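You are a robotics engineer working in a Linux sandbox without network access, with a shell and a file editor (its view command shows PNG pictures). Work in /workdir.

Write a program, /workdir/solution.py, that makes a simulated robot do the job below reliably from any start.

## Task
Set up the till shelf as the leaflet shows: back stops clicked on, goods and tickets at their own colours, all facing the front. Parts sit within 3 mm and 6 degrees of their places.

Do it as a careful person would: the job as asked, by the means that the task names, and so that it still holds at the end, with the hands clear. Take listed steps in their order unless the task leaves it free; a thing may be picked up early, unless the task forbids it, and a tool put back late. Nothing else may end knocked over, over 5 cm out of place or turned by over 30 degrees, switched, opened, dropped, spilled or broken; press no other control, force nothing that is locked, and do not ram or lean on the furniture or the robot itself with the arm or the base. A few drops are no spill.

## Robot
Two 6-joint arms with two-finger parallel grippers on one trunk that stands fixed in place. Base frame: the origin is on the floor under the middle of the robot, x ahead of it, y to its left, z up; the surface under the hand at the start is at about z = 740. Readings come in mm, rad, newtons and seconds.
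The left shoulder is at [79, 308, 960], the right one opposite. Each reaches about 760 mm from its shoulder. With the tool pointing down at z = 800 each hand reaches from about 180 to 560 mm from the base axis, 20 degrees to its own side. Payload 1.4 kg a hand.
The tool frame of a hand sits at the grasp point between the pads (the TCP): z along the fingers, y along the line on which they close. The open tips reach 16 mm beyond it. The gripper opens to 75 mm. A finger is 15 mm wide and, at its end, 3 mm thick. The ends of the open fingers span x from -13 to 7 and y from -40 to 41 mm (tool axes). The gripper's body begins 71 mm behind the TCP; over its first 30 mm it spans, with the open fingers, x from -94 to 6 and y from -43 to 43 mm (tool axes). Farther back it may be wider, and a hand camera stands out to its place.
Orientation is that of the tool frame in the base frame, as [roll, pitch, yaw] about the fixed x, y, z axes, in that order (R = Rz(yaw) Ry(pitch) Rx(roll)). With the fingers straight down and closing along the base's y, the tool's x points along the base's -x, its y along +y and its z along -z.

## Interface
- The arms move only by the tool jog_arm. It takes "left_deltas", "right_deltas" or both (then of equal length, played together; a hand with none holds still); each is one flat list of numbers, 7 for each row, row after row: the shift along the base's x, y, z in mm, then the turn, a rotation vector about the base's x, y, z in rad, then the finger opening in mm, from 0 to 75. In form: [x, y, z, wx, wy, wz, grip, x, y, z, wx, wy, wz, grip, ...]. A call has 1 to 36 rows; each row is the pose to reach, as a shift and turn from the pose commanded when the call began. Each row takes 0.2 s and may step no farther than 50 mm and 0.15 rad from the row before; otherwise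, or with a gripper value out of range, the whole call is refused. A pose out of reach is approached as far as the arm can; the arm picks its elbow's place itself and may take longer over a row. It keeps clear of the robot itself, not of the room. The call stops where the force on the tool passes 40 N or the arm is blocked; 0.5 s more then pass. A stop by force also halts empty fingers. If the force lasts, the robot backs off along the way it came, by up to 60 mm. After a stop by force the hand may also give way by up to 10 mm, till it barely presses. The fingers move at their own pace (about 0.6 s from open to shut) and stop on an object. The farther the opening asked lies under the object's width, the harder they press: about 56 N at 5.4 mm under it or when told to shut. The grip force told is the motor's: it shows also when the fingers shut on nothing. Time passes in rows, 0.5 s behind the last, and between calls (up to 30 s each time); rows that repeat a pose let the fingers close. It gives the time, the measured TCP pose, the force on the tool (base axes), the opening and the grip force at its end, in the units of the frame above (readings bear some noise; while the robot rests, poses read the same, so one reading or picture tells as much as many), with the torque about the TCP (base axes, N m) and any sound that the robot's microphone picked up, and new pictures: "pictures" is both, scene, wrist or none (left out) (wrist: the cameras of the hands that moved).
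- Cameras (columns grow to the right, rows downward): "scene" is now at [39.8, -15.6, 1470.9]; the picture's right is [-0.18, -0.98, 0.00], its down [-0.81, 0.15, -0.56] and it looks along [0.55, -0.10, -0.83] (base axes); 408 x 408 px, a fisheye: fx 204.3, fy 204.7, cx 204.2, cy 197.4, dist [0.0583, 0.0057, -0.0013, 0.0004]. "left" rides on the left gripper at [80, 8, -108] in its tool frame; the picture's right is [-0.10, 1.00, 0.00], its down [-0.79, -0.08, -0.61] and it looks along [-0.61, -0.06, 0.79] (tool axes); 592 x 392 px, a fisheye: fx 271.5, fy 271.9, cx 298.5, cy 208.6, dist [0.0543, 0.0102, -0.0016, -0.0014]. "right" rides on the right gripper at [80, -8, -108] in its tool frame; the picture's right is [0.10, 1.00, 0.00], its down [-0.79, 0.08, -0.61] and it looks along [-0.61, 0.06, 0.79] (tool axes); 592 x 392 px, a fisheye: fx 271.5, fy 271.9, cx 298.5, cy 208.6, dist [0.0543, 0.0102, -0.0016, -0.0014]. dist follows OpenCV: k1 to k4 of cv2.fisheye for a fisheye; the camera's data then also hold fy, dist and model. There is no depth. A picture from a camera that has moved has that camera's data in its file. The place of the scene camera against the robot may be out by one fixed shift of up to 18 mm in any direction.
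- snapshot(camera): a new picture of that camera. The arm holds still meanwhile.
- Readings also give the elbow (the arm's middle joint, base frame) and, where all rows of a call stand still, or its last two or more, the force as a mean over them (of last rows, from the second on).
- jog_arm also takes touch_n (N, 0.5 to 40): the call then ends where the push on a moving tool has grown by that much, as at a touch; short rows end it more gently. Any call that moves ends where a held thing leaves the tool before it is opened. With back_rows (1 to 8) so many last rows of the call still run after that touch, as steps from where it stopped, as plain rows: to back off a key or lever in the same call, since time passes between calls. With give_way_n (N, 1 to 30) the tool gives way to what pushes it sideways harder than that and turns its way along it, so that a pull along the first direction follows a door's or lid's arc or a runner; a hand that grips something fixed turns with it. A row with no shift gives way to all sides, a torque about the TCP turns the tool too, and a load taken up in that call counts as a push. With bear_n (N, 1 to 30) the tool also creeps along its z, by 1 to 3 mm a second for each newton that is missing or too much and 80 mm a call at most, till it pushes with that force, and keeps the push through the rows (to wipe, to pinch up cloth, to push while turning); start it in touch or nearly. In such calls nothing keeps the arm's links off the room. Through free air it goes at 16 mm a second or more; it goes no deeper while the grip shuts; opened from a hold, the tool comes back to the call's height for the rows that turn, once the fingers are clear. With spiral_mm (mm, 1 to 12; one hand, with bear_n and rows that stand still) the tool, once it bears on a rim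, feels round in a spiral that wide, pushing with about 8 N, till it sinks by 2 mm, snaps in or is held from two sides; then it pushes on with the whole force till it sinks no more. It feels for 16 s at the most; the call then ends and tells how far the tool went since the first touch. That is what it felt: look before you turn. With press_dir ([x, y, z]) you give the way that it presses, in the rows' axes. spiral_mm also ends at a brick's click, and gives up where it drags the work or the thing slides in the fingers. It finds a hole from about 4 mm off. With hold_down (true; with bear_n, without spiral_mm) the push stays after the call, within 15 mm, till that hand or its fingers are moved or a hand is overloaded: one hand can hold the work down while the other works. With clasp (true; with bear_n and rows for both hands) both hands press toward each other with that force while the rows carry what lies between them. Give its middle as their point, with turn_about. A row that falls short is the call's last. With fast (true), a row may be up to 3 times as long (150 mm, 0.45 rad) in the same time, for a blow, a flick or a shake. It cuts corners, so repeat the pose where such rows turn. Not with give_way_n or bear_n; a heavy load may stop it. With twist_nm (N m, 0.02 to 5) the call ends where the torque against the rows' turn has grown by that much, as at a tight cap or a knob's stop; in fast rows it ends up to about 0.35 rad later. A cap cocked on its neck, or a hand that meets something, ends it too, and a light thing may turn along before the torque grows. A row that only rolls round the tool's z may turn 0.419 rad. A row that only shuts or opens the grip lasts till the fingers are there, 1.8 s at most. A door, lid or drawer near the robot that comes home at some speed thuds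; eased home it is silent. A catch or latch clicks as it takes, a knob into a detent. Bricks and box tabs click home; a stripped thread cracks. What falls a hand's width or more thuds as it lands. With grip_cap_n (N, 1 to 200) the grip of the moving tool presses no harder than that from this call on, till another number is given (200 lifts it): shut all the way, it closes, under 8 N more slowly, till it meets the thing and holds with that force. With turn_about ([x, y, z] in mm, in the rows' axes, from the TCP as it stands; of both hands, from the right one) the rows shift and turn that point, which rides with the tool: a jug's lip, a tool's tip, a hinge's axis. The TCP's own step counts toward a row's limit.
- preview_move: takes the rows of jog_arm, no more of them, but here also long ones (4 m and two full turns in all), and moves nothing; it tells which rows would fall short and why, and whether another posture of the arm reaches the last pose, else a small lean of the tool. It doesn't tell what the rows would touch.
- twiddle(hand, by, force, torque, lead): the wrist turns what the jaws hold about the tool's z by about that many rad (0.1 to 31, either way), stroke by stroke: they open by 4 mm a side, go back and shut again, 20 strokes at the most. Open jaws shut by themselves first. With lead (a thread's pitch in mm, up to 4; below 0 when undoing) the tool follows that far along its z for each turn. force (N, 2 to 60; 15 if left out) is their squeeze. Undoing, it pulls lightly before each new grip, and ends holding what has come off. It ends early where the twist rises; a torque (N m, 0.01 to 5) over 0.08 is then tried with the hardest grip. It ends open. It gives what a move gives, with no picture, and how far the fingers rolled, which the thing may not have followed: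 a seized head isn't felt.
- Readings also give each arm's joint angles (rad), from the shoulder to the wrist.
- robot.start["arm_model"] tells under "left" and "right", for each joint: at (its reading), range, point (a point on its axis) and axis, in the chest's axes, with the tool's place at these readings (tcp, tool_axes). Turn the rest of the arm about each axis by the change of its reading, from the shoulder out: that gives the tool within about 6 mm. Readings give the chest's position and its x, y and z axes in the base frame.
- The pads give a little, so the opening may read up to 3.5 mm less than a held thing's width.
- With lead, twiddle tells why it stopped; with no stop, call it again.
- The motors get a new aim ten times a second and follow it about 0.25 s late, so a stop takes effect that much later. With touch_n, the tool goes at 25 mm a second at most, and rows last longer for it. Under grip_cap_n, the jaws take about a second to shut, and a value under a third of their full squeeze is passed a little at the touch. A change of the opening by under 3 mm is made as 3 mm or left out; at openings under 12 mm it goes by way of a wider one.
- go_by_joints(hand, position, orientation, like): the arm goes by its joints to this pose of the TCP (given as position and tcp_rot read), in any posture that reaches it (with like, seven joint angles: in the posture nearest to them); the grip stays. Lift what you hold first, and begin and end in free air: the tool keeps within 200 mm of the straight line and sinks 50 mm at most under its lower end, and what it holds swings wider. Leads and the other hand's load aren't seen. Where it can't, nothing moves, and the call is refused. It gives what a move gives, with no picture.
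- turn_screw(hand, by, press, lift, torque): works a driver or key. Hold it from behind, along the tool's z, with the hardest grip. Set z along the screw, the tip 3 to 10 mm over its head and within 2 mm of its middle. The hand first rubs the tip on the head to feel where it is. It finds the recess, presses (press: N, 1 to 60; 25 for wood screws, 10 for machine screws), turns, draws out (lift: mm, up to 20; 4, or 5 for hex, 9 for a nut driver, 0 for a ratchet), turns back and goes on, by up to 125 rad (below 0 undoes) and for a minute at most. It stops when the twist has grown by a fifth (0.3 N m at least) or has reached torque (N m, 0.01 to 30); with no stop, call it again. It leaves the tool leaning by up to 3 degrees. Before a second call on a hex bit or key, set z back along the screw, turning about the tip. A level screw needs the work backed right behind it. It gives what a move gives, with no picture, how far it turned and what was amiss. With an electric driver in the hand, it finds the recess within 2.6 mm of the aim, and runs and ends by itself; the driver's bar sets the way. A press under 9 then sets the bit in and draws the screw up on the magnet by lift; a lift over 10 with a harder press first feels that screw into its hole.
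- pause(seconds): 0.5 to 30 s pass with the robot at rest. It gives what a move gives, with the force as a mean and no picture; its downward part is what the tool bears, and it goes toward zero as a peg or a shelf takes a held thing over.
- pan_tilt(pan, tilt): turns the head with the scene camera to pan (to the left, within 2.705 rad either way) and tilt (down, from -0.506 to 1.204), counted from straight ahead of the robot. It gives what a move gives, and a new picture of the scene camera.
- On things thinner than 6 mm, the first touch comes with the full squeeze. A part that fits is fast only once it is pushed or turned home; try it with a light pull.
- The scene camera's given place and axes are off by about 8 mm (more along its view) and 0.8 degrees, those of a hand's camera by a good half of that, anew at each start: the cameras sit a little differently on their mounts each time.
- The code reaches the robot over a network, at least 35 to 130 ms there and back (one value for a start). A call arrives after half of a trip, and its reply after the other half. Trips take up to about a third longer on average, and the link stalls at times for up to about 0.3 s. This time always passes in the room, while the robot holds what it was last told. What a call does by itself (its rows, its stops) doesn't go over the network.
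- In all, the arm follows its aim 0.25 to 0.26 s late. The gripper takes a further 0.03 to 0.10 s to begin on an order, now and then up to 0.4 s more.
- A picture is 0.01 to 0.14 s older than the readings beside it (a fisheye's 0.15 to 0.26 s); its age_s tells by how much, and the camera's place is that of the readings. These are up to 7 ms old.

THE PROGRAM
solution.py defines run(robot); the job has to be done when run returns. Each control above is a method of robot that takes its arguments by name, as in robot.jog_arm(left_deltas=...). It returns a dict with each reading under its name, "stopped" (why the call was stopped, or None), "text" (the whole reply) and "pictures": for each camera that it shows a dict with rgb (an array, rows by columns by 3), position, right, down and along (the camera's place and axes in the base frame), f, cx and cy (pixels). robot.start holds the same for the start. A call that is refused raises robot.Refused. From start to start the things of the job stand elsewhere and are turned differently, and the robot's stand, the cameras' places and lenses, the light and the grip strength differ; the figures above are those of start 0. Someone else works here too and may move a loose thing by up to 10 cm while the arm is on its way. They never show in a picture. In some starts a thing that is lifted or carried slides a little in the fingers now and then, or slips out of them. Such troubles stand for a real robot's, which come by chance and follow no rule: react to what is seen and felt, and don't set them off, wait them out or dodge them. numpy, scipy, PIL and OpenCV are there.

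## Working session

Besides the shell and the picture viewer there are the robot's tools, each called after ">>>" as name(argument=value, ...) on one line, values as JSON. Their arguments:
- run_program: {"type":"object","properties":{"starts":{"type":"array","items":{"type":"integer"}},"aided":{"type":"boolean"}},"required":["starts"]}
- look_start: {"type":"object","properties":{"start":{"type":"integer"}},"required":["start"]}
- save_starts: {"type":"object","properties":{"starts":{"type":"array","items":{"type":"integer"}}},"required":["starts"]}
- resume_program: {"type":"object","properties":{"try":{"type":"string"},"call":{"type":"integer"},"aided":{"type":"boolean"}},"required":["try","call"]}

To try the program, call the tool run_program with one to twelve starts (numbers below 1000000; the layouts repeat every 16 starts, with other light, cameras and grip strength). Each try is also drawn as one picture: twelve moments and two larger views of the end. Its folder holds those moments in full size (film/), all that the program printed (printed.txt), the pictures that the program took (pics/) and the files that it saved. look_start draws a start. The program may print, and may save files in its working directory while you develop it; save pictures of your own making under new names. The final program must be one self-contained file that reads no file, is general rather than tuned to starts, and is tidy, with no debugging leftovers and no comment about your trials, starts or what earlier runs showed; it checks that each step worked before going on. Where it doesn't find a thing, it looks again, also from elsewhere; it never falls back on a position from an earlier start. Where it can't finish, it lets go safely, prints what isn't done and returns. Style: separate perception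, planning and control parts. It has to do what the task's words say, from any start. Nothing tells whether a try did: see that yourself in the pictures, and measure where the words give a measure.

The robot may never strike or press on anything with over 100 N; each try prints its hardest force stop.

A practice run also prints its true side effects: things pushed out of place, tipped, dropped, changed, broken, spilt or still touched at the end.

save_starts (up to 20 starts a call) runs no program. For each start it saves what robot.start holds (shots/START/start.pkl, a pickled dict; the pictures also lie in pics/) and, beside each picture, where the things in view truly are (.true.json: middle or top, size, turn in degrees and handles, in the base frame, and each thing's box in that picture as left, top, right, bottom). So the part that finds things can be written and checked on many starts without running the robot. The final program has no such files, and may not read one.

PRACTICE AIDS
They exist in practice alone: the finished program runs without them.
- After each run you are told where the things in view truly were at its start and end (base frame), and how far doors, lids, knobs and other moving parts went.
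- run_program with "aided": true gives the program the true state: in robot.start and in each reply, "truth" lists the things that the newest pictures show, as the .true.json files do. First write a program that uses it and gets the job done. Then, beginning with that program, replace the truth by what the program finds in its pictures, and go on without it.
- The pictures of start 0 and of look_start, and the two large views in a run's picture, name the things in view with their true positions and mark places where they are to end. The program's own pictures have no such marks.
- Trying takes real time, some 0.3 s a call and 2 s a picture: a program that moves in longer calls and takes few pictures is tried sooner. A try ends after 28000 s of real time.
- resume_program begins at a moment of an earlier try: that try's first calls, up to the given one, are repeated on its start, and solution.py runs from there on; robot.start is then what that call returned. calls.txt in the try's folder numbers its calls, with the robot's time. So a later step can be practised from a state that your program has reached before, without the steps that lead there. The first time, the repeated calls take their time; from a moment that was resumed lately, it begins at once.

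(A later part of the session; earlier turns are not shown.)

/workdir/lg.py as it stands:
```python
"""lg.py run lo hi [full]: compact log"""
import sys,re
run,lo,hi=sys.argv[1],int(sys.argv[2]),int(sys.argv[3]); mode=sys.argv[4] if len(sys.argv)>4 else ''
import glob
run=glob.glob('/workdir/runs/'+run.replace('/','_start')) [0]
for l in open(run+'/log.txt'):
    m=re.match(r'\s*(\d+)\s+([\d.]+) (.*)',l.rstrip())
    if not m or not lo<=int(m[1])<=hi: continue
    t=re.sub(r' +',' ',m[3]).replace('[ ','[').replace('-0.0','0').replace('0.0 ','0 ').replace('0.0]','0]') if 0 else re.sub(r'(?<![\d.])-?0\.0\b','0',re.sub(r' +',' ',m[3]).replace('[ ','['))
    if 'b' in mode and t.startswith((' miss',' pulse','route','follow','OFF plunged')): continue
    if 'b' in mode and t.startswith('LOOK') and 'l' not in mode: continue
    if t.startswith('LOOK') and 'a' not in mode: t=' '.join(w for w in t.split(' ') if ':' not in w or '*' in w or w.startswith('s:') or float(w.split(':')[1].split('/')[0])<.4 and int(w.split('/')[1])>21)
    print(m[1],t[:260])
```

>>> run_program(starts=[101,106,6,15,117,122,1,4,0,7], aided=true)

```text
start 101: the program ran to its end; ended at 714 s after 486 calls; force stops 0; side effects: none; picture: runs/034_start101/film.png
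truly, at the start (base frame, mm): shelf divider middle [490.0, 503.0, 775.0], turned -90.0 degrees; shelf divider middle [490.0, 457.0, 775.0], turned -90.0 degrees; bubble mix bottle middle [490.0, 143.0, 801.0], turned -100.0 degrees; bubble mix bottle middle [667.0, -4.0, 801.0], turned -93.0 degrees; pink price ticket middle [535.0, 575.0, 769.0], turned -90.0 degrees; cotton bud box middle [655.0, 231.0, 799.0], turned -66.0 degrees; cotton bud box middle [481.0, 22.0, 799.0], turned -69.0 degrees; blue price ticket middle [415.0, 575.0, 769.0], turned -90.0 degrees; hand gel bottle middle [305.0, 195.0, 803.0], turned -64.0 degrees; hand gel bottle middle [401.0, 116.0, 803.0], turned -103.0 degrees; green price ticket middle [475.0, 575.0, 769.0], turned -90.0 degrees; back stop middle [332.0, 690.0, 774.0], turned -115.0 degrees; back stop middle [605.0, 558.0, 774.0], turned -56.0 degrees; back stop middle [647.0, 643.0, 774.0], turned -59.0 degrees; till shelf middle [484.0, 300.0, 774.0], turned -90.0 degrees
truly, at the end (base frame, mm): shelf divider middle [490.0, 503.0, 775.0], turned -90.0 degrees; shelf divider middle [490.0, 457.0, 775.0], turned -90.0 degrees; bubble mix bottle middle [490.0, 143.0, 801.0], turned -100.0 degrees; bubble mix bottle middle [667.0, -4.0, 801.0], turned -93.0 degrees; pink price ticket middle [535.0, 575.0, 769.0], turned -90.0 degrees; cotton bud box middle [655.0, 231.0, 799.0], turned -66.0 degrees; cotton bud box middle [481.0, 22.0, 799.0], turned -69.0 degrees; blue price ticket middle [415.0, 575.0, 769.0], turned -90.0 degrees; hand gel bottle middle [305.0, 195.0, 803.0], turned -64.0 degrees; hand gel bottle middle [401.0, 116.0, 803.0], turned -103.0 degrees; green price ticket middle [475.0, 575.0, 769.0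], turned -90.0 degrees; back stop middle [332.0, 690.0, 774.0], turned -115.0 degrees; back stop middle [605.0, 558.0, 774.0], turned -56.0 degrees; back stop middle [647.0, 643.0, 774.0], turned -59.0 degrees
 camera does not find the shelf
left divider: the left camera does not find the shelf
left divider: the left camera does not find the shelf
left divider: the left camera does not find the shelf
left divider: the left camera does not find the shelf
right divider: the left camera does not find the shelf
right divider: the left camera does not find the shelf
right divider: the left camera does not find the shelf
right divider: the left camera does not find the shelf
left divider: the left camera does not find the shelf
left divider: the left camera does not find the shelf
left divider: the left camera does not find the shelf
left divider: the left camera does not find the shelf
right divider: the left camera does not find the shelf
right divider: the left camera does not find the shelf
right divider: the left camera does not find the shelf
right divider: the left camera does not find the shelf
left divider: the left camera does not find the shelf
left divider: the left camera does not find the shelf
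left divider: the left camera does not find the shelf
left divider: the left camera does not find the shelf
right divider: the left camera does not find the shelf
right divider: the left camera does not find the shelf
right divider: the left camera does not find the shelf
right divider: the left camera does not find the shelf
left divider: the left camera does not find the shelf
left divider: the left camera does not find the shelf
left divider: the left camera does not find the shelf
left divider: the left camera does not find the shelf
right divider: the left camera does not find the shelf
right divider: the left camera does not find the shelf
right divider: the left camera does not find the shelf
right divider: the left camera does not find the shelf
left divider: the left camera does not find the shelf
left divider: the left camera does not find the shelf
left divider: the left camera does not find the shelf
left divider: the left camera does not find the shelf
right divider: the left camera does not find the shelf
right divider: the left camera does not find the shelf
right divider: the left camera does not find the shelf
right divider: the left camera does not find the shelf
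left divider: the left camera does not find the shelf
left divider: the left camera does not find the shelf
left divider: the left camera does not find the shelf
left divider: the left camera does not find the shelf
Not done: right divider, left divider
wall 1255 s, sim 714 s, calls 486

start 106: the program ran to its end; ended at 1401 s after 1229 calls; force stops 0; side effects: none; picture: runs/034_start106/film.png
truly, at the start (base frame, mm): shelf divider middle [490.0, 503.0, 775.0], turned -90.0 degrees; shelf divider middle [490.0, 457.0, 775.0], turned -90.0 degrees; bubble mix bottle middle [509.0, 84.0, 801.0], turned -106.0 degrees; bubble mix bottle middle [620.0, -3.0, 801.0], turned -71.0 degrees; pink price ticket middle [535.0, 575.0, 769.0], turned -90.0 degrees; cotton bud box middle [589.0, 131.0, 799.0], turned -93.0 degrees; cotton bud box middle [409.0, 113.0, 799.0], turned -68.0 degrees; blue price ticket middle [415.0, 575.0, 769.0], turned -90.0 degrees; hand gel bottle middle [324.0, 158.0, 803.0], turned -126.0 degrees; hand gel bottle middle [490.0, 0.0, 803.0], turned -73.0 degrees; green price ticket middle [475.0, 575.0, 769.0], turned -90.0 degrees; back stop middle [301.0, 661.0, 774.0], turned -122.0 degrees; back stop middle [352.0, 654.0, 774.0], turned -88.0 degrees; back stop middle [634.0, 689.0, 774.0], turned -92.0 degrees
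truly, at the end (base frame, mm): shelf divider middle [491.0, 350.0, 791.0], turned -90.0 degrees; shelf divider middle [497.0, 430.0, 757.0], turned 90.0 degrees; bubble mix bottle middle [509.0, 84.0, 801.0], turned -106.0 degrees; bubble mix bottle middle [620.0, -3.0, 801.0], turned -71.0 degrees; pink price ticket middle [535.0, 575.0, 769.0], turned -90.0 degrees; cotton bud box middle [589.0, 131.0, 799.0], turned -93.0 degrees; cotton bud box middle [409.0, 113.0, 799.0], turned -68.0 degrees; blue price ticket middle [415.0, 575.0, 769.0], turned -90.0 degrees; hand gel bottle middle [324.0, 158.0, 803.0], turned -126.0 degrees; hand gel bottle middle [490.0, 0.0, 803.0], turned -73.0 degrees; green price ticket middle [475.0, 575.0, 769.0], turned -90.0 degrees; back stop middle [301.0, 661.0, 774.0], turned -122.0 degrees; back stop middle [352.0, 654.0, 774.0], turned -88.0 degrees; back stop middle [634.0, 689.0, 774.0], turned -92.0 degrees; till shelf middle [484.0, 300.0, 774.0], turned -90.0 degrees; leaflet middle [752.0, 360.0, 873.0], turned -91.0 degrees
er has gone down beside its place
right divider: the divider has gone down beside its place
right divider: the divider has gone down beside its place
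right divider: the divider has gone down beside its place
right divider: the divider does not sit right
right divider: the left arm was stopped: stopped in row 10 (left hand): the held thing left the tool; the commanded pose is now the measured one
right divider: the divider is not where it was
right divider: the divider is not where it was
right divider: the divider is not where it was
right divider: the fingers missed the divider
right divider: the divider is not where it was
right divider: the fingers missed the divider
right divider: the divider is not where it was
right divider: the fingers missed the divider
right divider: the divider is not where it was
right divider: the fingers missed the divider
right divider: the divider is not where it was
right divider: the fingers missed the divider
right divider: the divider is not where it was
right divider: the divider is not where it was
right divider: the fingers missed the divider
right divider: the divider is not where it was
right divider: the fingers missed the divider
right divider: the divider is not where it was
right divider: the fingers missed the divider
right divider: the divider is not where it was
right divider: the divider is not where it was
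right divider: the divider is not where it was
right divider: the fingers missed the divider
right divider: the divider is not where it was
right divider: the fingers missed the divider
right divider: the divider is not where it was
right divider: the divider is not where it was
right divider: the fingers missed the divider
right divider: the divider is not where it was
right divider: the fingers missed the divider
right divider: the divider is not where it was
right divider: the divider is not where it was
right divider: the fingers missed the divider
right divider: the divider is not where it was
right divider: the fingers missed the divider
right divider: the divider is not where it was
right divider: the fingers missed the divider
right divider: the divider is not where it was
right divider: the fingers missed the divider
right divider: the divider is not where it was
in call
    if _NOW[0] > LIMIT or time.time() - _T0 > 7000: raise RuntimeError('dev limit')
                                                    ^^^^^^^^^^^^^^^^^^^^^^^^^^^^^^^
RuntimeError: dev limit

wall 2677 s, sim 1401 s, calls 1229

start 6: the program ran to its end; ended at 69 s after 52 calls; force stops 0; side effects: none; picture: runs/034_start6/film.png
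truly, at the start (base frame, mm): shelf divider middle [490.0, 503.0, 775.0], turned -90.0 degrees; shelf divider middle [490.0, 457.0, 775.0], turned -90.0 degrees; bubble mix bottle middle [490.0, 137.0, 801.0], turned -86.0 degrees; bubble mix bottle middle [680.0, 10.0, 801.0], turned -80.0 degrees; pink price ticket middle [535.0, 575.0, 769.0], turned -90.0 degrees; cotton bud box middle [593.0, 100.0, 799.0], turned -80.0 degrees; cotton bud box middle [296.0, 85.0, 799.0], turned -101.0 degrees; blue price ticket middle [415.0, 575.0, 769.0], turned -90.0 degrees; hand gel bottle middle [387.0, 107.0, 803.0], turned -96.0 degrees; hand gel bottle middle [524.0, 35.0, 803.0], turned -96.0 degrees; green price ticket middle [475.0, 575.0, 769.0], turned -90.0 degrees; back stop middle [354.0, 675.0, 774.0], turned -73.0 degrees; back stop middle [604.0, 584.0, 774.0], turned -87.0 degrees; back stop middle [567.0, 706.0, 774.0], turned -98.0 degrees; till shelf middle [484.0, 300.0, 774.0], turned -90.0 degrees
truly, at the end (base frame, mm): shelf divider middle [490.0, 350.0, 791.0], turned -90.0 degrees; shelf divider middle [490.0, 263.0, 791.0], turned -90.0 degrees; bubble mix bottle middle [490.0, 137.0, 801.0], turned -86.0 degrees; bubble mix bottle middle [680.0, 10.0, 801.0], turned -80.0 degrees; pink price ticket middle [535.0, 575.0, 769.0], turned -90.0 degrees; cotton bud box middle [593.0, 100.0, 799.0], turned -80.0 degrees; cotton bud box middle [296.0, 85.0, 799.0], turned -101.0 degrees; blue price ticket middle [415.0, 575.0, 769.0], turned -90.0 degrees; hand gel bottle middle [387.0, 107.0, 803.0], turned -96.0 degrees; hand gel bottle middle [524.0, 35.0, 803.0], turned -96.0 degrees; green price ticket middle [475.0, 575.0, 769.0],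 turned -90.0 degrees; back stop middle [354.0, 675.0, 774.0], turned -73.0 degrees; back stop middle [604.0, 584.0, 774.0], turned -87.0 degrees; back stop middle [567.0, 706.0, 774.0], turned -98.0 degrees
The shelf is set up.
wall 147 s, sim 69 s, calls 52

start 15: the program ran to its end; ended at 65 s after 48 calls; force stops 0; side effects: none; picture: runs/034_start15/film.png
truly, at the start (base frame, mm): shelf divider middle [490.0, 503.0, 775.0], turned -90.0 degrees; shelf divider middle [490.0, 457.0, 775.0], turned -90.0 degrees; bubble mix bottle middle [492.0, 131.0, 801.0], turned -93.0 degrees; bubble mix bottle middle [630.0, -12.0, 801.0], turned -104.0 degrees; pink price ticket middle [535.0, 575.0, 769.0], turned -90.0 degrees; cotton bud box middle [574.0, 87.0, 799.0], turned -129.0 degrees; cotton bud box middle [320.0, 84.0, 799.0], turned -99.0 degrees; blue price ticket middle [415.0, 575.0, 769.0], turned -90.0 degrees; hand gel bottle middle [403.0, 117.0, 803.0], turned -113.0 degrees; hand gel bottle middle [513.0, -35.0, 803.0], turned -120.0 degrees; green price ticket middle [475.0, 575.0, 769.0], turned -90.0 degrees; back stop middle [291.0, 552.0, 774.0], turned -91.0 degrees; back stop middle [347.0, 645.0, 774.0], turned -57.0 degrees; back stop middle [557.0, 642.0, 774.0], turned -98.0 degrees
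truly, at the end (base frame, mm): shelf divider middle [490.0, 350.0, 791.0], turned -90.0 degrees; shelf divider middle [491.0, 263.0, 791.0], turned -90.0 degrees; bubble mix bottle middle [492.0, 131.0, 801.0], turned -93.0 degrees; bubble mix bottle middle [630.0, -12.0, 801.0], turned -104.0 degrees; pink price ticket middle [535.0, 575.0, 769.0], turned -90.0 degrees; cotton bud box middle [574.0, 87.0, 799.0], turned -129.0 degrees; cotton bud box middle [320.0, 84.0, 799.0], turned -99.0 degrees; blue price ticket middle [415.0, 575.0, 769.0], turned -90.0 degrees; hand gel bottle middle [403.0, 117.0, 803.0], turned -113.0 degrees; hand gel bottle middle [513.0, -35.0, 803.0], turned -120.0 degrees; green price ticket middle [475.0, 575.0, 769.0], turned -90.0 degrees; back stop middle [291.0, 552.0, 774.0], turned -91.0 degrees; back stop middle [347.0, 645.0, 774.0], turned -57.0 degrees; back stop middle [557.0, 642.0, 774.0], turned -98.0 degrees
The shelf is set up.
wall 157 s, sim 65 s, calls 48

start 117: the program ran to its end; ended at 65 s after 49 calls; force stops 0; side effects: none; picture: runs/034_start117/film.png
truly, at the start (base frame, mm): shelf divider middle [490.0, 503.0, 775.0], turned -90.0 degrees; shelf divider middle [490.0, 457.0, 775.0], turned -90.0 degrees; bubble mix bottle middle [490.0, 143.0, 801.0], turned -100.0 degrees; bubble mix bottle middle [667.0, -3.0, 801.0], turned -93.0 degrees; pink price ticket middle [535.0, 575.0, 769.0], turned -90.0 degrees; cotton bud box middle [655.0, 231.0, 799.0], turned -66.0 degrees; cotton bud box middle [481.0, 23.0, 799.0], turned -69.0 degrees; blue price ticket middle [415.0, 575.0, 769.0], turned -90.0 degrees; hand gel bottle middle [305.0, 195.0, 803.0], turned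 -64.0 degrees; hand gel bottle middle [401.0, 116.0, 803.0], turned -103.0 degrees; green price ticket middle [475.0, 575.0, 769.0], turned -90.0 degrees; back stop middle [331.0, 690.0, 774.0], turned -115.0 degrees; back stop middle [605.0, 558.0, 774.0], turned -56.0 degrees; back stop middle [646.0, 644.0, 774.0], turned -59.0 degrees
truly, at the end (base frame, mm): shelf divider middle [490.0, 350.0, 791.0], turned -90.0 degrees; shelf divider middle [490.0, 264.0, 791.0], turned -90.0 degrees; bubble mix bottle middle [490.0, 143.0, 801.0], turned -100.0 degrees; bubble mix bottle middle [667.0, -3.0, 801.0], turned -93.0 degrees; pink price ticket middle [535.0, 575.0, 769.0], turned -90.0 degrees; cotton bud box middle [655.0, 231.0, 799.0], turned -66.0 degrees; cotton bud box middle [481.0, 23.0, 799.0], turned -69.0 degrees; blue price ticket middle [415.0, 575.0, 769.0], turned -90.0 degrees; hand gel bottle middle [305.0, 195.0, 803.0], turned -64.0 degrees; hand gel bottle middle [401.0, 116.0, 803.0], turned -103.0 degrees; green price ticket middle [475.0, 575.0, 769.0], turned -90.0 degrees; back stop middle [331.0, 690.0, 774.0], turned -115.0 degrees; back stop middle [605.0, 558.0, 774.0], turned -56.0 degrees; back stop middle [646.0, 644.0, 774.0], turned -59.0 degrees
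The shelf is set up.
wall 153 s, sim 65 s, calls 49

start 122: the program ran to its end; ended at 69 s after 51 calls; force stops 0; side effects: none; picture: runs/034_start122/film.png
truly, at the start (base frame, mm): shelf divider middle [490.0, 503.0, 775.0], turned -90.0 degrees; shelf divider middle [490.0, 457.0, 775.0], turned -90.0 degrees; bubble mix bottle middle [509.0, 84.0, 801.0], turned -106.0 degrees; bubble mix bottle middle [620.0, -3.0, 801.0], turned -71.0 degrees; pink price ticket middle [535.0, 575.0, 769.0], turned -90.0 degrees; cotton bud box middle [589.0, 131.0, 799.0], turned -93.0 degrees; cotton bud box middle [409.0, 113.0, 799.0], turned -68.0 degrees; blue price ticket middle [415.0, 575.0, 769.0], turned -90.0 degrees; hand gel bottle middle [324.0, 158.0, 803.0], turned -126.0 degrees; hand gel bottle middle [490.0, 0.0, 803.0], turned -73.0 degrees; green price ticket middle [475.0, 575.0, 769.0], turned -90.0 degrees; back stop middle [301.0, 661.0, 774.0], turned -122.0 degrees; back stop middle [352.0, 654.0, 774.0], turned -88.0 degrees; back stop middle [634.0, 689.0, 774.0], turned -92.0 degrees
truly, at the end (base frame, mm): shelf divider middle [490.0, 350.0, 791.0], turned -90.0 degrees; shelf divider middle [490.0, 264.0, 791.0], turned -90.0 degrees; bubble mix bottle middle [509.0, 84.0, 801.0], turned -106.0 degrees; bubble mix bottle middle [620.0, -3.0, 801.0], turned -71.0 degrees; pink price ticket middle [535.0, 575.0, 769.0], turned -90.0 degrees; cotton bud box middle [589.0, 131.0, 799.0], turned -93.0 degrees; cotton bud box middle [409.0, 113.0, 799.0], turned -68.0 degrees; blue price ticket middle [415.0, 575.0, 769.0], turned -90.0 degrees; hand gel bottle middle [324.0, 158.0, 803.0], turned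 -126.0 degrees; hand gel bottle middle [490.0, 0.0, 803.0], turned -73.0 degrees; green price ticket middle [475.0, 575.0, 769.0], turned -90.0 degrees; back stop middle [301.0, 661.0, 774.0], turned -122.0 degrees; back stop middle [352.0, 654.0, 774.0], turned -88.0 degrees; back stop middle [634.0, 689.0, 774.0], turned -92.0 degrees
The shelf is set up.
wall 150 s, sim 69 s, calls 51

start 1: the program ran to its end; ended at 77 s after 57 calls; force stops 0; side effects: none; picture: runs/034_start1/film.png
truly, at the start (base frame, mm): shelf divider middle [540.0, 103.0, 775.0], turned -90.0 degrees; shelf divider middle [540.0, 57.0, 775.0], turned -90.0 degrees; bubble mix bottle middle [561.0, -310.0, 801.0], turned -85.0 degrees; bubble mix bottle middle [690.0, -368.0, 801.0], turned -86.0 degrees; pink price ticket middle [585.0, 175.0, 769.0], turned -90.0 degrees; cotton bud box middle [716.0, -191.0, 799.0], turned -89.0 degrees; cotton bud box middle [440.0, -405.0, 799.0], turned -59.0 degrees; blue price ticket middle [465.0, 175.0, 769.0], turned -90.0 degrees; hand gel bottle middle [404.0, -278.0, 803.0], turned -114.0 degrees; hand gel bottle middle [536.0, -414.0, 803.0], turned -83.0 degrees; green price ticket middle [525.0, 175.0, 769.0], turned -90.0 degrees; back stop middle [363.0, 213.0, 774.0], turned -60.0 degrees; back stop middle [516.0, 283.0, 774.0], turned -106.0 degrees; back stop middle [689.0, 176.0, 774.0], turned -105.0 degrees; till shelf middle [534.0, -100.0, 774.0], turned -90.0 degrees
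truly, at the end (base frame, mm): shelf divider middle [540.0, -50.0, 791.0], turned -90.0 degrees; shelf divider middle [539.0, -136.0, 791.0], turned -90.0 degrees; bubble mix bottle middle [561.0, -310.0, 801.0], turned -85.0 degrees; bubble mix bottle middle [690.0, -368.0, 801.0], turned -86.0 degrees; pink price ticket middle [585.0, 175.0, 769.0], turned -90.0 degrees; cotton bud box middle [716.0, -191.0, 799.0], turned -89.0 degrees; cotton bud box middle [440.0, -405.0, 799.0], turned -59.0 degrees; blue price ticket middle [465.0, 175.0, 769.0], turned -90.0 degrees; hand gel bottle middle [404.0, -278.0, 803.0], turned -114.0 degrees; hand gel bottle middle [536.0, -414.0, 803.0], turned -83.0 degrees; green price ticket middle [525.0, 175.0, 769.0], turned -90.0 degrees; back stop middle [363.0, 213.0, 774.0], turned -60.0 degrees; back stop middle [516.0, 283.0, 774.0], turned -106.0 degrees; back stop middle [689.0, 176.0, 774.0], turned -105.0 degrees
The shelf is set up.
wall 179 s, sim 77 s, calls 57

start 4: the program ran to its end; ended at 73 s after 50 calls; force stops 0; side effects: none; picture: runs/034_start4/film.png
truly, at the start (base frame, mm): shelf divider middle [540.0, 103.0, 775.0], turned -90.0 degrees; shelf divider middle [540.0, 57.0, 775.0], turned -90.0 degrees; bubble mix bottle middle [541.0, -256.0, 801.0], turned -105.0 degrees; bubble mix bottle middle [613.0, -427.0, 801.0], turned -89.0 degrees; pink price ticket middle [585.0, 175.0, 769.0], turned -90.0 degrees; cotton bud box middle [668.0, -320.0, 799.0], turned -97.0 degrees; cotton bud box middle [407.0, -390.0, 799.0], turned -114.0 degrees; blue price ticket middle [465.0, 175.0, 769.0], turned -90.0 degrees; hand gel bottle middle [424.0, -277.0,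 803.0], turned -63.0 degrees; hand gel bottle middle [541.0, -445.0, 803.0], turned -102.0 degrees; green price ticket middle [525.0, 175.0, 769.0], turned -90.0 degrees; back stop middle [378.0, 145.0, 774.0], turned -82.0 degrees; back stop middle [526.0, 270.0, 774.0], turned -118.0 degrees; back stop middle [652.0, 191.0, 774.0], turned -111.0 degrees
truly, at the end (base frame, mm): shelf divider middle [540.0, -50.0, 791.0], turned -90.0 degrees; shelf divider middle [539.0, -136.0, 791.0], turned -90.0 degrees; bubble mix bottle middle [541.0, -256.0, 801.0], turned -105.0 degrees; bubble mix bottle middle [613.0, -427.0, 801.0], turned -89.0 degrees; pink price ticket middle [585.0, 175.0, 769.0], turned -90.0 degrees; cotton bud box middle [668.0, -320.0, 799.0], turned -97.0 degrees; cotton bud box middle [407.0, -390.0, 799.0], turned -114.0 degrees; blue price ticket middle [465.0, 175.0, 769.0], turned -90.0 degrees; hand gel bottle middle [424.0, -277.0, 803.0], turned -63.0 degrees; hand gel bottle middle [541.0, -445.0, 803.0], turned -102.0 degrees; green price ticket middle [525.0, 175.0, 769.0], turned -90.0 degrees; back stop middle [378.0, 145.0, 774.0], turned -82.0 degrees; back stop middle [526.0, 270.0, 774.0], turned -118.0 degrees; back stop middle [652.0, 191.0, 774.0], turned -111.0 degrees
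The shelf is set up.
wall 157 s, sim 73 s, calls 50

start 0: the program ran to its end; ended at 75 s after 54 calls; force stops 0; side effects: none; picture: runs/034_start0/film.png
truly, at the start (base frame, mm): shelf divider middle [540.0, 153.0, 775.0], turned -90.0 degrees; shelf divider middle [540.0, 107.0, 775.0], turned -90.0 degrees; bubble mix bottle middle [539.0, -269.0, 801.0], turned -85.0 degrees; bubble mix bottle middle [639.0, -370.0, 801.0], turned -102.0 degrees; pink price ticket middle [585.0, 225.0, 769.0], turned -90.0 degrees; cotton bud box middle [637.0, -256.0, 799.0], turned -115.0 degrees; cotton bud box middle [435.0, -390.0, 799.0], turned -98.0 degrees; blue price ticket middle [465.0, 225.0, 769.0], turned -90.0 degrees; hand gel bottle middle [465.0, -243.0, 803.0], turned -109.0 degrees; hand gel bottle middle [540.0, -378.0, 803.0], turned -106.0 degrees; green price ticket middle [525.0, 225.0, 769.0], turned -90.0 degrees; back stop middle [443.0, 295.0, 774.0], turned -82.0 degrees; back stop middle [540.0, 312.0, 774.0], turned -81.0 degrees; back stop middle [727.0, 272.0, 774.0], turned -95.0 degrees; till shelf middle [534.0, -50.0, 774.0], turned -90.0 degrees
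truly, at the end (base frame, mm): shelf divider middle [540.0, 0.0, 791.0], turned -90.0 degrees; shelf divider middle [540.0, -87.0, 791.0], turned -90.0 degrees; bubble mix bottle middle [539.0, -269.0, 801.0], turned -85.0 degrees; bubble mix bottle middle [639.0, -370.0, 801.0], turned -102.0 degrees; pink price ticket middle [585.0, 225.0, 769.0], turned -90.0 degrees; cotton bud box middle [637.0, -256.0, 799.0], turned -115.0 degrees; cotton bud box middle [435.0, -390.0, 799.0], turned -98.0 degrees; blue price ticket middle [465.0, 225.0, 769.0], turned -90.0 degrees; hand gel bottle middle [465.0, -243.0, 803.0], turned -109.0 degrees; hand gel bottle middle [540.0, -378.0, 803.0], turned -106.0 degrees; green price ticket middle [525.0, 225.0, 769.0], turned -90.0 degrees; back stop middle [443.0, 295.0, 774.0], turned -82.0 degrees; back stop middle [540.0, 312.0, 774.0], turned -81.0 degrees; back stop middle [727.0, 272.0, 774.0], turned -95.0 degrees
The shelf is set up.
wall 194 s, sim 75 s, calls 54

start 7: the program ran to its end; ended at 76 s after 57 calls; force stops 0; side effects: none; picture: runs/034_start7/film.png
truly, at the start (base frame, mm): shelf divider middle [540.0, 153.0, 775.0], turned -90.0 degrees; shelf divider middle [540.0, 107.0, 775.0], turned -90.0 degrees; bubble mix bottle middle [535.0, -234.0, 801.0], turned -73.0 degrees; bubble mix bottle middle [663.0, -373.0, 801.0], turned -106.0 degrees; pink price ticket middle [585.0, 225.0, 769.0], turned -90.0 degrees; cotton bud box middle [602.0, -255.0, 799.0], turned -89.0 degrees; cotton bud box middle [442.0, -386.0, 799.0], turned -60.0 degrees; blue price ticket middle [465.0, 225.0, 769.0], turned -90.0 degrees; hand gel bottle middle [445.0, -230.0, 803.0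], turned -88.0 degrees; hand gel bottle middle [532.0, -363.0, 803.0], turned -70.0 degrees; green price ticket middle [525.0, 225.0, 769.0], turned -90.0 degrees; back stop middle [403.0, 289.0, 774.0], turned -114.0 degrees; back stop middle [528.0, 320.0, 774.0], turned -74.0 degrees; back stop middle [619.0, 328.0, 774.0], turned -110.0 degrees; till shelf middle [534.0, -50.0, 774.0], turned -90.0 degrees
truly, at the end (base frame, mm): shelf divider middle [540.0, 0.0, 791.0], turned -90.0 degrees; shelf divider middle [539.0, -87.0, 791.0], turned -90.0 degrees; bubble mix bottle middle [535.0, -234.0, 801.0], turned -73.0 degrees; bubble mix bottle middle [663.0, -373.0, 801.0], turned -106.0 degrees; pink price ticket middle [585.0, 225.0, 769.0], turned -90.0 degrees; cotton bud box middle [602.0, -255.0, 799.0], turned -89.0 degrees; cotton bud box middle [442.0, -386.0, 799.0], turned -60.0 degrees; blue price ticket middle [465.0, 225.0, 769.0], turned -90.0 degrees; hand gel bottle middle [445.0, -230.0, 803.0], turned -88.0 degrees; hand gel bottle middle [532.0, -363.0, 803.0], turned -70.0 degrees; green price ticket middle [525.0, 225.0, 769.0], turned -90.0 degrees; back stop middle [403.0, 289.0, 774.0], turned -114.0 degrees; back stop middle [528.0, 320.0, 774.0], turned -74.0 degrees; back stop middle [619.0, 328.0, 774.0], turned -110.0 degrees
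The shelf is set up.
wall 196 s, sim 76 s, calls 57
```

```bash
cd /workdir; python lg.py 034/101 0 30 a | head -40; echo; python lg.py 033/101 0 20 a | head -20; ls runs/034_start101/pics | head -20
```

```text
5 survey [509.6 301.8] 1.2 [('divider', 506, 459), ('divider', 505, 505), ('blue ticket', 429, 575), ('green ticket', 489, 576), ('pink ticket', 549, 578), ('green bottle', 324, 198), ('green bottle', 422, 120), ('pink bottle', 692, 1), ('pink bottle', 510, 148)
5 PLAN divider [506.0 459.0 748.0] yaw 1 -> right divider [510.0 267.0] yaw 1 left tilt 20 yaw 0 cost 3.5
5 route left [[390, 301, 965]]
6 follow l 13 rows, short [-1 1 0 -6 7 1] [-1 1 1 -1 -1 -1] mm [1.5 0.9 -0.3] open 75.0
7 LOOK l tool [17.7 27.3 0.6] [-2.2 1.1 6.2] s:0.34/541 d:0.01/34 d:0.00/35 bt:0.29/31 gt:0.20/35 pt:0.28/32 gb:0.79/44 gb:0.82/109 pb:0.93/70 pb:0.93/64 bb:0.87/92 bb:0.75/52 bs:0.09/29 bs:0.06/34
7 route left [[392, 277, 965]]
8 follow l 4 rows, short [0 -5 5 -3 8 -11] [-1 -1 1 -1 1 -1] mm [-0.2 0.9 0.2] open 75.0
9 LOOK l tool [-0.1 1.8 0.3] [0.2 0 0.2] s:0.35/493 d:0.00/31 d:0.00/34 bt:0.22/27 gt:0.19/29 pt:0.24/28 gb:0.88/51 gb:0.74/120 pb:0.94/78 pb:0.90/75 bb:0.88/106 bb:0.55/70 bs:0.79/28 bs:0.06/32 bs:0.15/13
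9 route left [[392, 325, 965]]
10 follow l 7 rows, short [0 -2 3 0 -4 8] [1 -1 1 -1 -1 1] mm [-0.7 -0.4 -0.2] open 75.0
11 LOOK l tool [0.4 -0.9 -0.5] [-0.1 0 -0.2] s:0.35/511 d:0.00/35 d:0.00/22 bt:0.23/36 gt:0.21/34 pt:0.27/34 gb:0.67/94 gb:0.82/99 pb:0.97/36 bb:0.84/97 bb:0.75/43 bs:0.73/41 bs:0.05/38
11 SETBACK the left camera does not find the shelf
11 PLAN divider [506.0 459.0 748.0] yaw 1 -> right divider [510.0 267.0] yaw 1 left tilt 20 yaw 0 cost 3.5
11 route left [[390, 301, 965]]
12 follow l 5 rows, short [-1 1 2 1 1 -9] [-1 -1 1 -1 1 -1] mm [-0.8 -0.4 -1.1] open 75.0
13 LOOK l tool [0 0.2 0.3] [0.1 0 0.2] s:0.34/514 d:0.00/33 d:0.00/32 bt:0.19/32 gt:0.18/34 pt:0.24/33 gb:0.79/67 gb:0.83/110 pb:0.93/39 pb:0.93/55 bb:0.91/100 bb:0.61/54 bs:0.73/37 bs:0.04/31
13 route left [[392, 277, 965]]
14 follow l 5 rows, short [-4 8 -7 8 3 -8] [-1 1 -1 1 1 -1] mm [-0.3 -0.9 -0.5] open 75.0
15 LOOK l tool [0.2 0.3 0.5] [0.1 -0.1 0.1] s:0.36/496 d:0.00/33 d:0.00/31 bt:0.21/27 gt:0.15/29 pt:0.22/27 gb:0.90/47 gb:0.72/119 pb:0.88/79 pb:0.92/70 bb:0.84/112 bb:0.57/72 bs:0.06/31 bs:0.17/12
15 route left [[392, 325, 965]]
16 follow l 7 rows, short [-2 -3 0 2 -2 5] [1 -1 1 -1 -1 1] mm [-0.5 -0.8 0.7] open 75.0
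17 LOOK l tool [0.3 -1.0 -0.3] [0 0 -0.1] s:0.34/517 d:0.00/36 d:0.00/22 bt:0.25/36 gt:0.20/35 pt:0.27/35 gb:0.68/94 gb:0.83/100 pb:0.99/37 bb:0.84/96 bb:0.77/43 bs:0.80/41 bs:0.05/38
17 SETBACK the left camera does not find the shelf
17 PLAN divider [506.0 459.0 748.0] yaw 1 -> right divider [510.0 267.0] yaw 1 left tilt 20 yaw 0 cost 3.5
17 route left [[390, 301, 965]]
18 follow l 5 rows, short [0 -2 0 2 0 -7] [-1 -1 1 -1 1 -1] mm [-0.5 -0.4 0.3] open 75.0
19 LOOK l tool [-0.1 0.2 0.1] [0 0 0.1] s:0.34/497 d:0.00/33 d:0.00/34 bt:0.26/32 gt:0.22/34 pt:0.27/33 gb:0.84/70 gb:0.85/108 pb:0.92/37 pb:0.92/51 bb:0.94/96 bb:0.68/54 bs:0.72/37 bs:0.05/31
19 route left [[392, 277, 965]]
20 follow l 5 rows, short [1 3 -3 5 2 -5] [-1 1 -1 1 1 -1] mm [-0.4 0.5 -0.2] open 75.0
21 LOOK l tool [0.2 0.5 0.3] [0 -0.1 0] s:0.35/489 d:0.00/33 d:0.00/32 bt:0.21/25 gt:0.18/29 pt:0.28/27 gb:0.88/53 gb:0.74/119 pb:0.93/81 pb:0.90/70 bb:0.82/112 bb:0.57/72 bs:0.05/32 bs:0.18/11
21 route left [[392, 325, 965]]
22 follow l 7 rows, short [2 -2 1 4 -8 7] [1 -1 1 -1 -1 1] mm [-1.1 -0.4 0.2] open 75.0
23 LOOK l tool [-0.1 -1.2 -0.6] [-0.1 0.1 -0.1] s:0.34/518 d:0.00/34 d:0.00/34 bt:0.24/35 gt:0.17/36 pt:0.27/34 gb:0.67/94 gb:0.85/105 pb:0.93/36 bb:0.85/97 bb:0.79/42 bs:0.79/42 bs:0.05/38
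23 SETBACK the left camera does not find the shelf
23 PLAN divider [506.0 459.0 748.0] yaw 1 -> right divider [510.0 267.0] yaw 1 left tilt 20 yaw 0 cost 3.5
23 route left [[390, 301, 965]]
24 follow l 5 rows, short [-3 -2 1 -3 4 -6] [-1 -1 1 0 1 -1] mm [0.5 -0.7 0.4] open 75.0
25 LOOK l tool [0.1 1.0 0.5] [0.1 -0.1 0.2] s:0.34/502 d:0.00/34 d:0.00/33 bt:0.20/33 gt:0.17/35 pt:0.24/33 gb:0.77/72 gb:0.87/112 pb:0.92/39 pb:0.92/56 bb:0.91/96 bb:0.65/54 bs:0.69/38 bs:0.06/31
25 route left [[392, 277, 965]]
26 follow l 5 rows, short [-1 4 -4 4 5 -5] [-1 1 -1 1 1 -1] mm [0.3 0.3 0] open 75.0

5 survey [509.8 302.5] 0.4 [('divider', 509, 460), ('divider', 508, 506), ('blue ticket', 433, 577), ('green ticket', 493, 577), ('pink ticket', 553, 578), ('green bottle', 324, 198), ('green bottle', 419, 120), ('pink bottle', 692, 2), ('pink bottle', 510, 148)
5 PLAN divider [509.0 460.0 748.0] yaw 0 -> right divider [510.0 268.0] yaw 0 left tilt 20 yaw 0 cost 3.5
5 route left [[390, 302, 965]]
6 follow l 13 rows, short [1 7 1 -3 7 0] [-1 1 1 -1 -1 -1] mm [0.6 1.5 -2.4] open 75.0
7 LOOK l tool [18.2 1.7 1.2] [-2.1 1.0 5.7] s:0.74/541 d:0.53/36 d:0.54/35 bt:0.89/27 gt:0.73/31 pt:0.62/32 gb:0.81/39 gb:0.85/112 pb:0.93/69 pb:0.88/94 bb:0.87/91 bb:0.78/50 bs:0.91/33 bs:0.92/26
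7 PLAN divider [509.0 460.0 748.0] yaw 0 -> right divider [510.0 268.0] yaw 0 left tilt 20 yaw 0 cost 3.5
7 route left [[471, 461, 857]]
8 follow l 9 rows, short [-1 7 -5 -5 -4 6] [1 1 -1 -1 -1 1] mm [2.4 0.1 -1.1] open 26.0
9 LOOK l tool [3.8 -4.9 -0.7] [-0.3 0.4 0] s:0.81/587 d*:0.91/59 d:0.92/56 bt:0.94/68 gt:0.83/81 pt:0.74/67 pb:0.78/77 pb:0.82/56 bb:0.71/68 bs:0.98/57 bs:1.00/46 col 0.96
9 PLAN divider [508.0 459.0 748.0] yaw 0 -> right divider [510.0 268.0] yaw 0 left tilt 20 yaw 0 cost 3.5
10 follow l 5 rows, short [-3 2 4 -12 2 3] [-1 1 1 -1 1 1] mm [1.2 -0.2 -1.3] open 26.0
11 LOOK l tool [0.1 0 -0.1] [0 0 0.1] s:0.73/520 d*:0.87/61 d:0.93/42 bt:0.75/115 gt:0.87/100 pt:0.84/85 pb:0.57/61 bs:0.80/13 bs:1.00/26 col 0.72
11  miss [1.4 -0.2 -0.6 0 -0.1 -0.1]
12  pulse [0 0 0 -3 -6 4] -> [1 0 1 -8 -5 5]
12  miss [-0.8 -0.4 -0.7 0 0 0]
13 grip 0 -> 2.1 N 60.1 None
14 follow l 3 rows, short [1 -4 0 10 -1 1] [0 -1 -1 1 0 0] mm [-1.8 -0.2 1.5] open 2.1
14 route left [[487, 460, 900], [486, 267, 848]]
15 follow l 12 rows, short [-1 -10 5 -6 6 -7] [-1 -1 1 -1 1 -1] mm [0.9 0.1 2.7] open 2.0
16 LOOK l tool [0.2 1.8 0.4] [0.4 0 -0.2] grip [-0.8 -0.2 -0.4] [-0.2 0.8 -0.6] s:0.80/761 d:0.33/31 pt:0.76/25 gb:0.66/140 pb:0.95/20 pb:0.85/130 bb:0.88/76 bs:1.00/28 bs:1.00/27 d*:0.81/52 col 0.85
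000_left.json
000_left.png
000_right.json
000_right.png
000_scene.json
000_scene.png
003_scene.json
003_scene.png
005_scene.json
005_scene.png
008_left.json
008_left.png
010_left.json
010_left.png
013_left.json
013_left.png
015_left.json
015_left.png
018_left.json
018_left.png
```

```bash
cd /workdir && python lg.py 034/106 0 75 bl | head -90
```

```text
5 survey [499.0 287.1] -0.2 [('divider', 499, 444), ('divider', 500, 490), ('blue ticket', 425, 562), ('green ticket', 485, 562), ('pink ticket', 545, 562), ('green bottle', 499, -14), ('green bottle', 338, 146), ('pink bottle', 628, -16), ('pink bottle', 518, 7
5 PLAN divider [499.0 444.0 748.0] yaw -0 -> right divider [499.0 252.0] yaw -0 left tilt 20 yaw 0 cost 3.5
7 LOOK l tool [8.5 -11.2 -0.4] [1.5 1.7 -3.9] s:0.81/594
7 PLAN divider [499.0 444.0 748.0] yaw 0 -> right divider [499.0 252.0] yaw -0 left tilt 20 yaw 0 cost 3.5
9 LOOK l tool [-2.0 -1.6 -0.3] [-0.1 0 -0.2] s:0.78/588 d*:0.78/67 col 0.92 T err [-4.3 -0.4 0.4] yaw -0/0 tilt 2/0
9 PLAN divider [496.0 444.0 748.0] yaw -0 -> right divider [499.0 252.0] yaw -0 left tilt 20 yaw 0 cost 3.5
11 LOOK l tool [0.7 1.2 -0.5] [0.1 -0.1 0.2] s:0.60/410 d*:0.65/77 col 0.64 T err [-5.1 -0.3 0.4] yaw -0/0 tilt 3/0
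13 grip 0 -> 2.2 N 58.9 None
16 LOOK l tool [1.0 1.8 0.3] [0.3 0.1 -0.3] grip [1.8 -0.2 0.9] [0.2 -1.4 -0.5] s:0.76/791 d*:0.74/68 col 0.87 T err [-3.8 0.2 0.4] yaw -1/-1 tilt 4/0
19 LOOK l tool [0.6 -0.3 0.4] [0.1 -0.1 0] grip [-1.1 -0.4 -0.6] [-0.4 0.5 -0.1] s:0.78/813 d*:0.90/69 col 0.82 T err [-4.3 0 0.4] yaw -0/0 tilt 4/1
19 OFF lined right divider [3.4 -0.5 27.2] [-1.0 -3.6 -0.1] T err [-4.3 0 0.4] yaw -0/0 tilt 4/1
21 LOOK l tool [0.5 -0.3 1.3] [0 -0.2 0] grip [-0.5 -0.1 -0.4] [-0.1 1.9 -0.1] s:0.75/842 d*:0.79/71 col 0.83 T err [-4.3 -0.2 -0.7] yaw -0/0 tilt 2/1
21 OFF seen right divider [3.2 -0.6 18.0] [-0.9 -1.2 -0.2] T err [-4.3 -0.2 -0.7] yaw -0/0 tilt 2/1
23 LOOK l tool [-0.7 0.2 -1.5] [0 0.2 0] grip [0.4 0 0.2] [0 -0.6 0] s:0.78/826 d*:0.89/71 col 0.82 T err [-4.4 0 0.2] yaw -0/0 tilt 2/1
23 OFF lined right divider [3.6 -0.4 24.9] [-1.0 -2.2 -0.1] T err [-4.4 0 0.2] yaw -0/0 tilt 2/1
25 LOOK l tool [0.7 -0.1 1.1] [-0.1 -0.2 0] grip [0.1 0.2 0.2] [0.3 -1.1 0] s:0.73/838 d*:0.61/71 col 0.83 T err [-5.2 0.1 0] yaw -0/0 tilt 3/1
25 OFF seen right divider [3.1 -0.1 17.7] [-0.5 -2.7 -0.1] T err [-5.2 0.1 0] yaw -0/0 tilt 3/1
29 LOOK l tool [-0.5 -0.1 -1.0] [0.1 0.1 0] grip [0 -0.3 0] [-0.4 -0.6 0] s:0.77/824 d*:0.80/72 col 0.82 T err [-5.6 -0.8 -0.3] yaw -0/0 tilt 4/1
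29 OFF lined right divider [3.3 -0.2 27.5] [-1.0 -3.9 -0.1] T err [-5.6 -0.8 -0.3] yaw -0/0 tilt 4/1
31 LOOK l tool [0.6 0.2 1.1] [-0.1 -0.1 0.1] grip [-1.2 0.8 -0.7] [0.8 1.8 0.1] s:0.72/806 d*:0.84/43 col 0.82 T err [-6.0 -0.3 -1.3] yaw 0/0 tilt 1/1
31 OFF seen right divider [0.6 0.7 16.4] [-0.1 -1.2 0] T err [-6.0 -0.3 -1.3] yaw 0/0 tilt 1/1
33 LOOK l tool [-0.3 0 -0.5] [0 0.1 0] grip [1.0 0 0.4] [0 -0.4 0] s:0.73/818 d*:0.84/38 col 0.82 T err [-5.1 -0.3 -0.6] yaw 0/0 tilt 2/1
33 OFF seen right divider [4.9 0.6 16.1] [-0.2 -2.2 0.1] T err [-5.1 -0.3 -0.6] yaw 0/0 tilt 2/1
35 LOOK l tool [-0.5 0 -0.9] [0.1 0.1 0] grip [0.2 -0.7 0.2] [-0.7 -1.1 -0.1] s:0.79/814 d*:0.81/70 col 0.81 T err [-5.5 -0.2 -0.7] yaw -0/0 tilt 4/2
35 OFF lined right divider [4.2 -0.7 25.0] [-1.1 -3.6 -0.1] T err [-5.5 -0.2 -0.7] yaw -0/0 tilt 4/2
37 LOOK l tool [0.6 0.2 1.3] [-0.1 -0.2 0] grip [0.1 -0.1 0] [0.1 0.5 -0.2] s:0.73/840 d*:0.64/72 col 0.83 T err [-5.5 -0.3 -0.4] yaw -0/0 tilt 3/2
37 OFF seen right divider [3.7 -0.7 15.3] [-0.9 -2.4 -0.2] T err [-5.5 -0.3 -0.4] yaw -0/0 tilt 3/2
41 LOOK l tool [-0.4 0.6 -1.3] [0.1 0.2 0.1] grip [-0.3 0.5 -0.2] [0.5 0.4 0.1] s:0.78/794 d*:0.69/70 col 0.84 T err [-5.5 -0.5 -0.7] yaw 0/1 tilt 2/2
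43 LOOK l tool [0 0 -0.1] [0 0 0] grip [0.1 0 0.1] [0 -0.5 0.1] s:0.77/790 d*:0.82/38 col 0.81 T err [-5.1 0.1 -1.4] yaw 0/1 tilt 3/2
43 OFF lined right divider [3.4 1.0 26.3] [-0.2 -3.1 0.1] T err [-5.1 0.1 -1.4] yaw 0/1 tilt 3/2
45 LOOK l tool [0.2 -0.4 0.9] [0 -0.1 0] grip [-0.1 -0.1 -0.1] [-0.1 0.4 0] s:0.72/820 d*:0.60/64 col 0.83 T err [-5.0 0.3 -0.7] yaw 0/1 tilt 2/2
45 OFF seen right divider [0.8 1.2 15.0] [-0.3 -1.6 0.1] T err [-5.0 0.3 -0.7] yaw 0/1 tilt 2/2
47 LOOK l tool [0 -0.4 -0.1] [0 0 -0.1] grip [0.2 0.1 0.1] [0 -0.3 0] s:0.72/821 d*:0.55/69 col 0.84 T err [-5.8 0.2 -1.3] yaw 0/1 tilt 2/2
47 OFF seen right divider [4.4 1.1 14.4] [-0.2 -2.5 0.1] T err [-5.8 0.2 -1.3] yaw 0/1 tilt 2/2
51 LOOK l tool [-0.1 -0.4 -0.4] [0 0 -0.1] grip [-0.4 0.3 -0.2] [0.4 0.7 0] s:0.78/824 d*:0.91/71 col 0.77 T err [-6.0 0.2 -1.6] yaw -0/0 tilt 2/3
51 OFF lined right divider [3.1 -1.1 26.1] [-0.6 -2.3 -0.1] T err [-6.0 0.2 -1.6] yaw -0/0 tilt 2/3
53 LOOK l tool [0.4 0.1 0.8] [0 -0.1 0] grip [0.2 -0.6 0.1] [-0.7 -0.2 -0.1] s:0.73/841 d*:0.84/68 col 0.85 T err [-5.7 0.3 -1.2] yaw -0/0 tilt 2/2
53 OFF seen right divider [-0.1 -1.3 14.5] [-1.3 -1.2 -0.2] T err [-5.7 0.3 -1.2] yaw -0/0 tilt 2/2
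56 LOOK l tool [-0.3 1.0 -0.7] [0.1 0.1 0.1] grip [0.1 -0.2 0.1] [-0.2 -1.0 0] s:0.72/829 d*:0.60/72 col 0.82 T err [-5.9 0.1 -0.9] yaw 0/1 tilt 4/4
56 OFF seated right divider [12.8 -1.2 12.9] [1.5 -3.7 0.1] T err [-5.9 0.1 -0.9] yaw 0/1 tilt 4/4
56 RETRY the divider does not sit right
59 LOOK l tool [-0.3 -0.4 -0.6] [0 0.1 0] grip [-0.2 0.4 -0.1] [0.5 0.3 0] s:0.78/790 d*:0.64/69 col 0.81 T err [-5.6 -0.2 -1.4] yaw -0/1 tilt 3/2
61 LOOK l tool [0.1 -0.7 0.4] [0 -0.1 -0.1] grip [0.3 -0.4 0.1] [-0.4 0.2 0] s:0.78/776 d*:0.81/73 col 0.82 T err [-5.7 0 -1.4] yaw -0/0 tilt 3/3
61 OFF lined right divider [4.6 -1.0 28.3] [0 -2.8 -0.1] T err [-5.7 0 -1.4] yaw -0/0 tilt 3/3
63 LOOK l tool [0.6 -0.1 0.9] [0 -0.1 0] grip [-0.2 0.8 -0.1] [0.7 0.2 0.1] s:0.71/807 d*:0.86/38 col 0.85 T err [-5.5 -0.1 -1.2] yaw 0/0 tilt 1/2
63 OFF seen right divider [-0.1 0.3 14.5] [0.9 -0.9 0] T err [-5.5 -0.1 -1.2] yaw 0/0 tilt 1/2
66 LOOK l tool [-0.2 0.4 -0.8] [0.1 0.1 0] grip [-0.1 -0.2 0] [-0.1 0 -0.1] s:0.72/761 d*:0.57/71 col 0.85 T err [-5.9 -0.4 -1.1] yaw 0/1 tilt 3/4
66 OFF seated right divider [12.3 0.6 12.6] [2.0 -2.6 0.3] T err [-5.9 -0.4 -1.1] yaw 0/1 tilt 3/4
66 RETRY the divider does not sit right
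69 LOOK l tool [-0.4 0.3 -0.1] [0 0.1 0.1] grip [0.1 -0.2 0] [-0.1 -0.1 -0.1] s:0.76/791 d*:0.72/70 col 0.83 T err [-5.9 0.4 -1.6] yaw 0/1 tilt 3/3
71 LOOK l tool [0 0.2 0.2] [0 0 0] grip [0.1 -0.4 0] [-0.5 -0.1 0] s:0.78/783 d*:0.80/72 col 0.83 T err [-5.3 -0.2 -1.7] yaw -0/1 tilt 4/4
71 OFF lined right divider [4.5 -0.6 29.0] [-0.7 -3.8 0] T err [-5.3 -0.2 -1.7] yaw -0/1 tilt 4/4
73 LOOK l tool [0.2 -0.4 0.7] [0 -0.1 -0.1] grip [-0.2 0.8 -0.1] [0.7 0.2 0.1] s:0.71/820 d*:0.66/51 col 0.91 T err [-6.2 0.6 -1.1] yaw 0/1 tilt 2/3
73 OFF seen right divider [-1.4 0.7 12.6] [0.2 -1.6 0.1] T err [-6.2 0.6 -1.1] yaw 0/1 tilt 2/3
```

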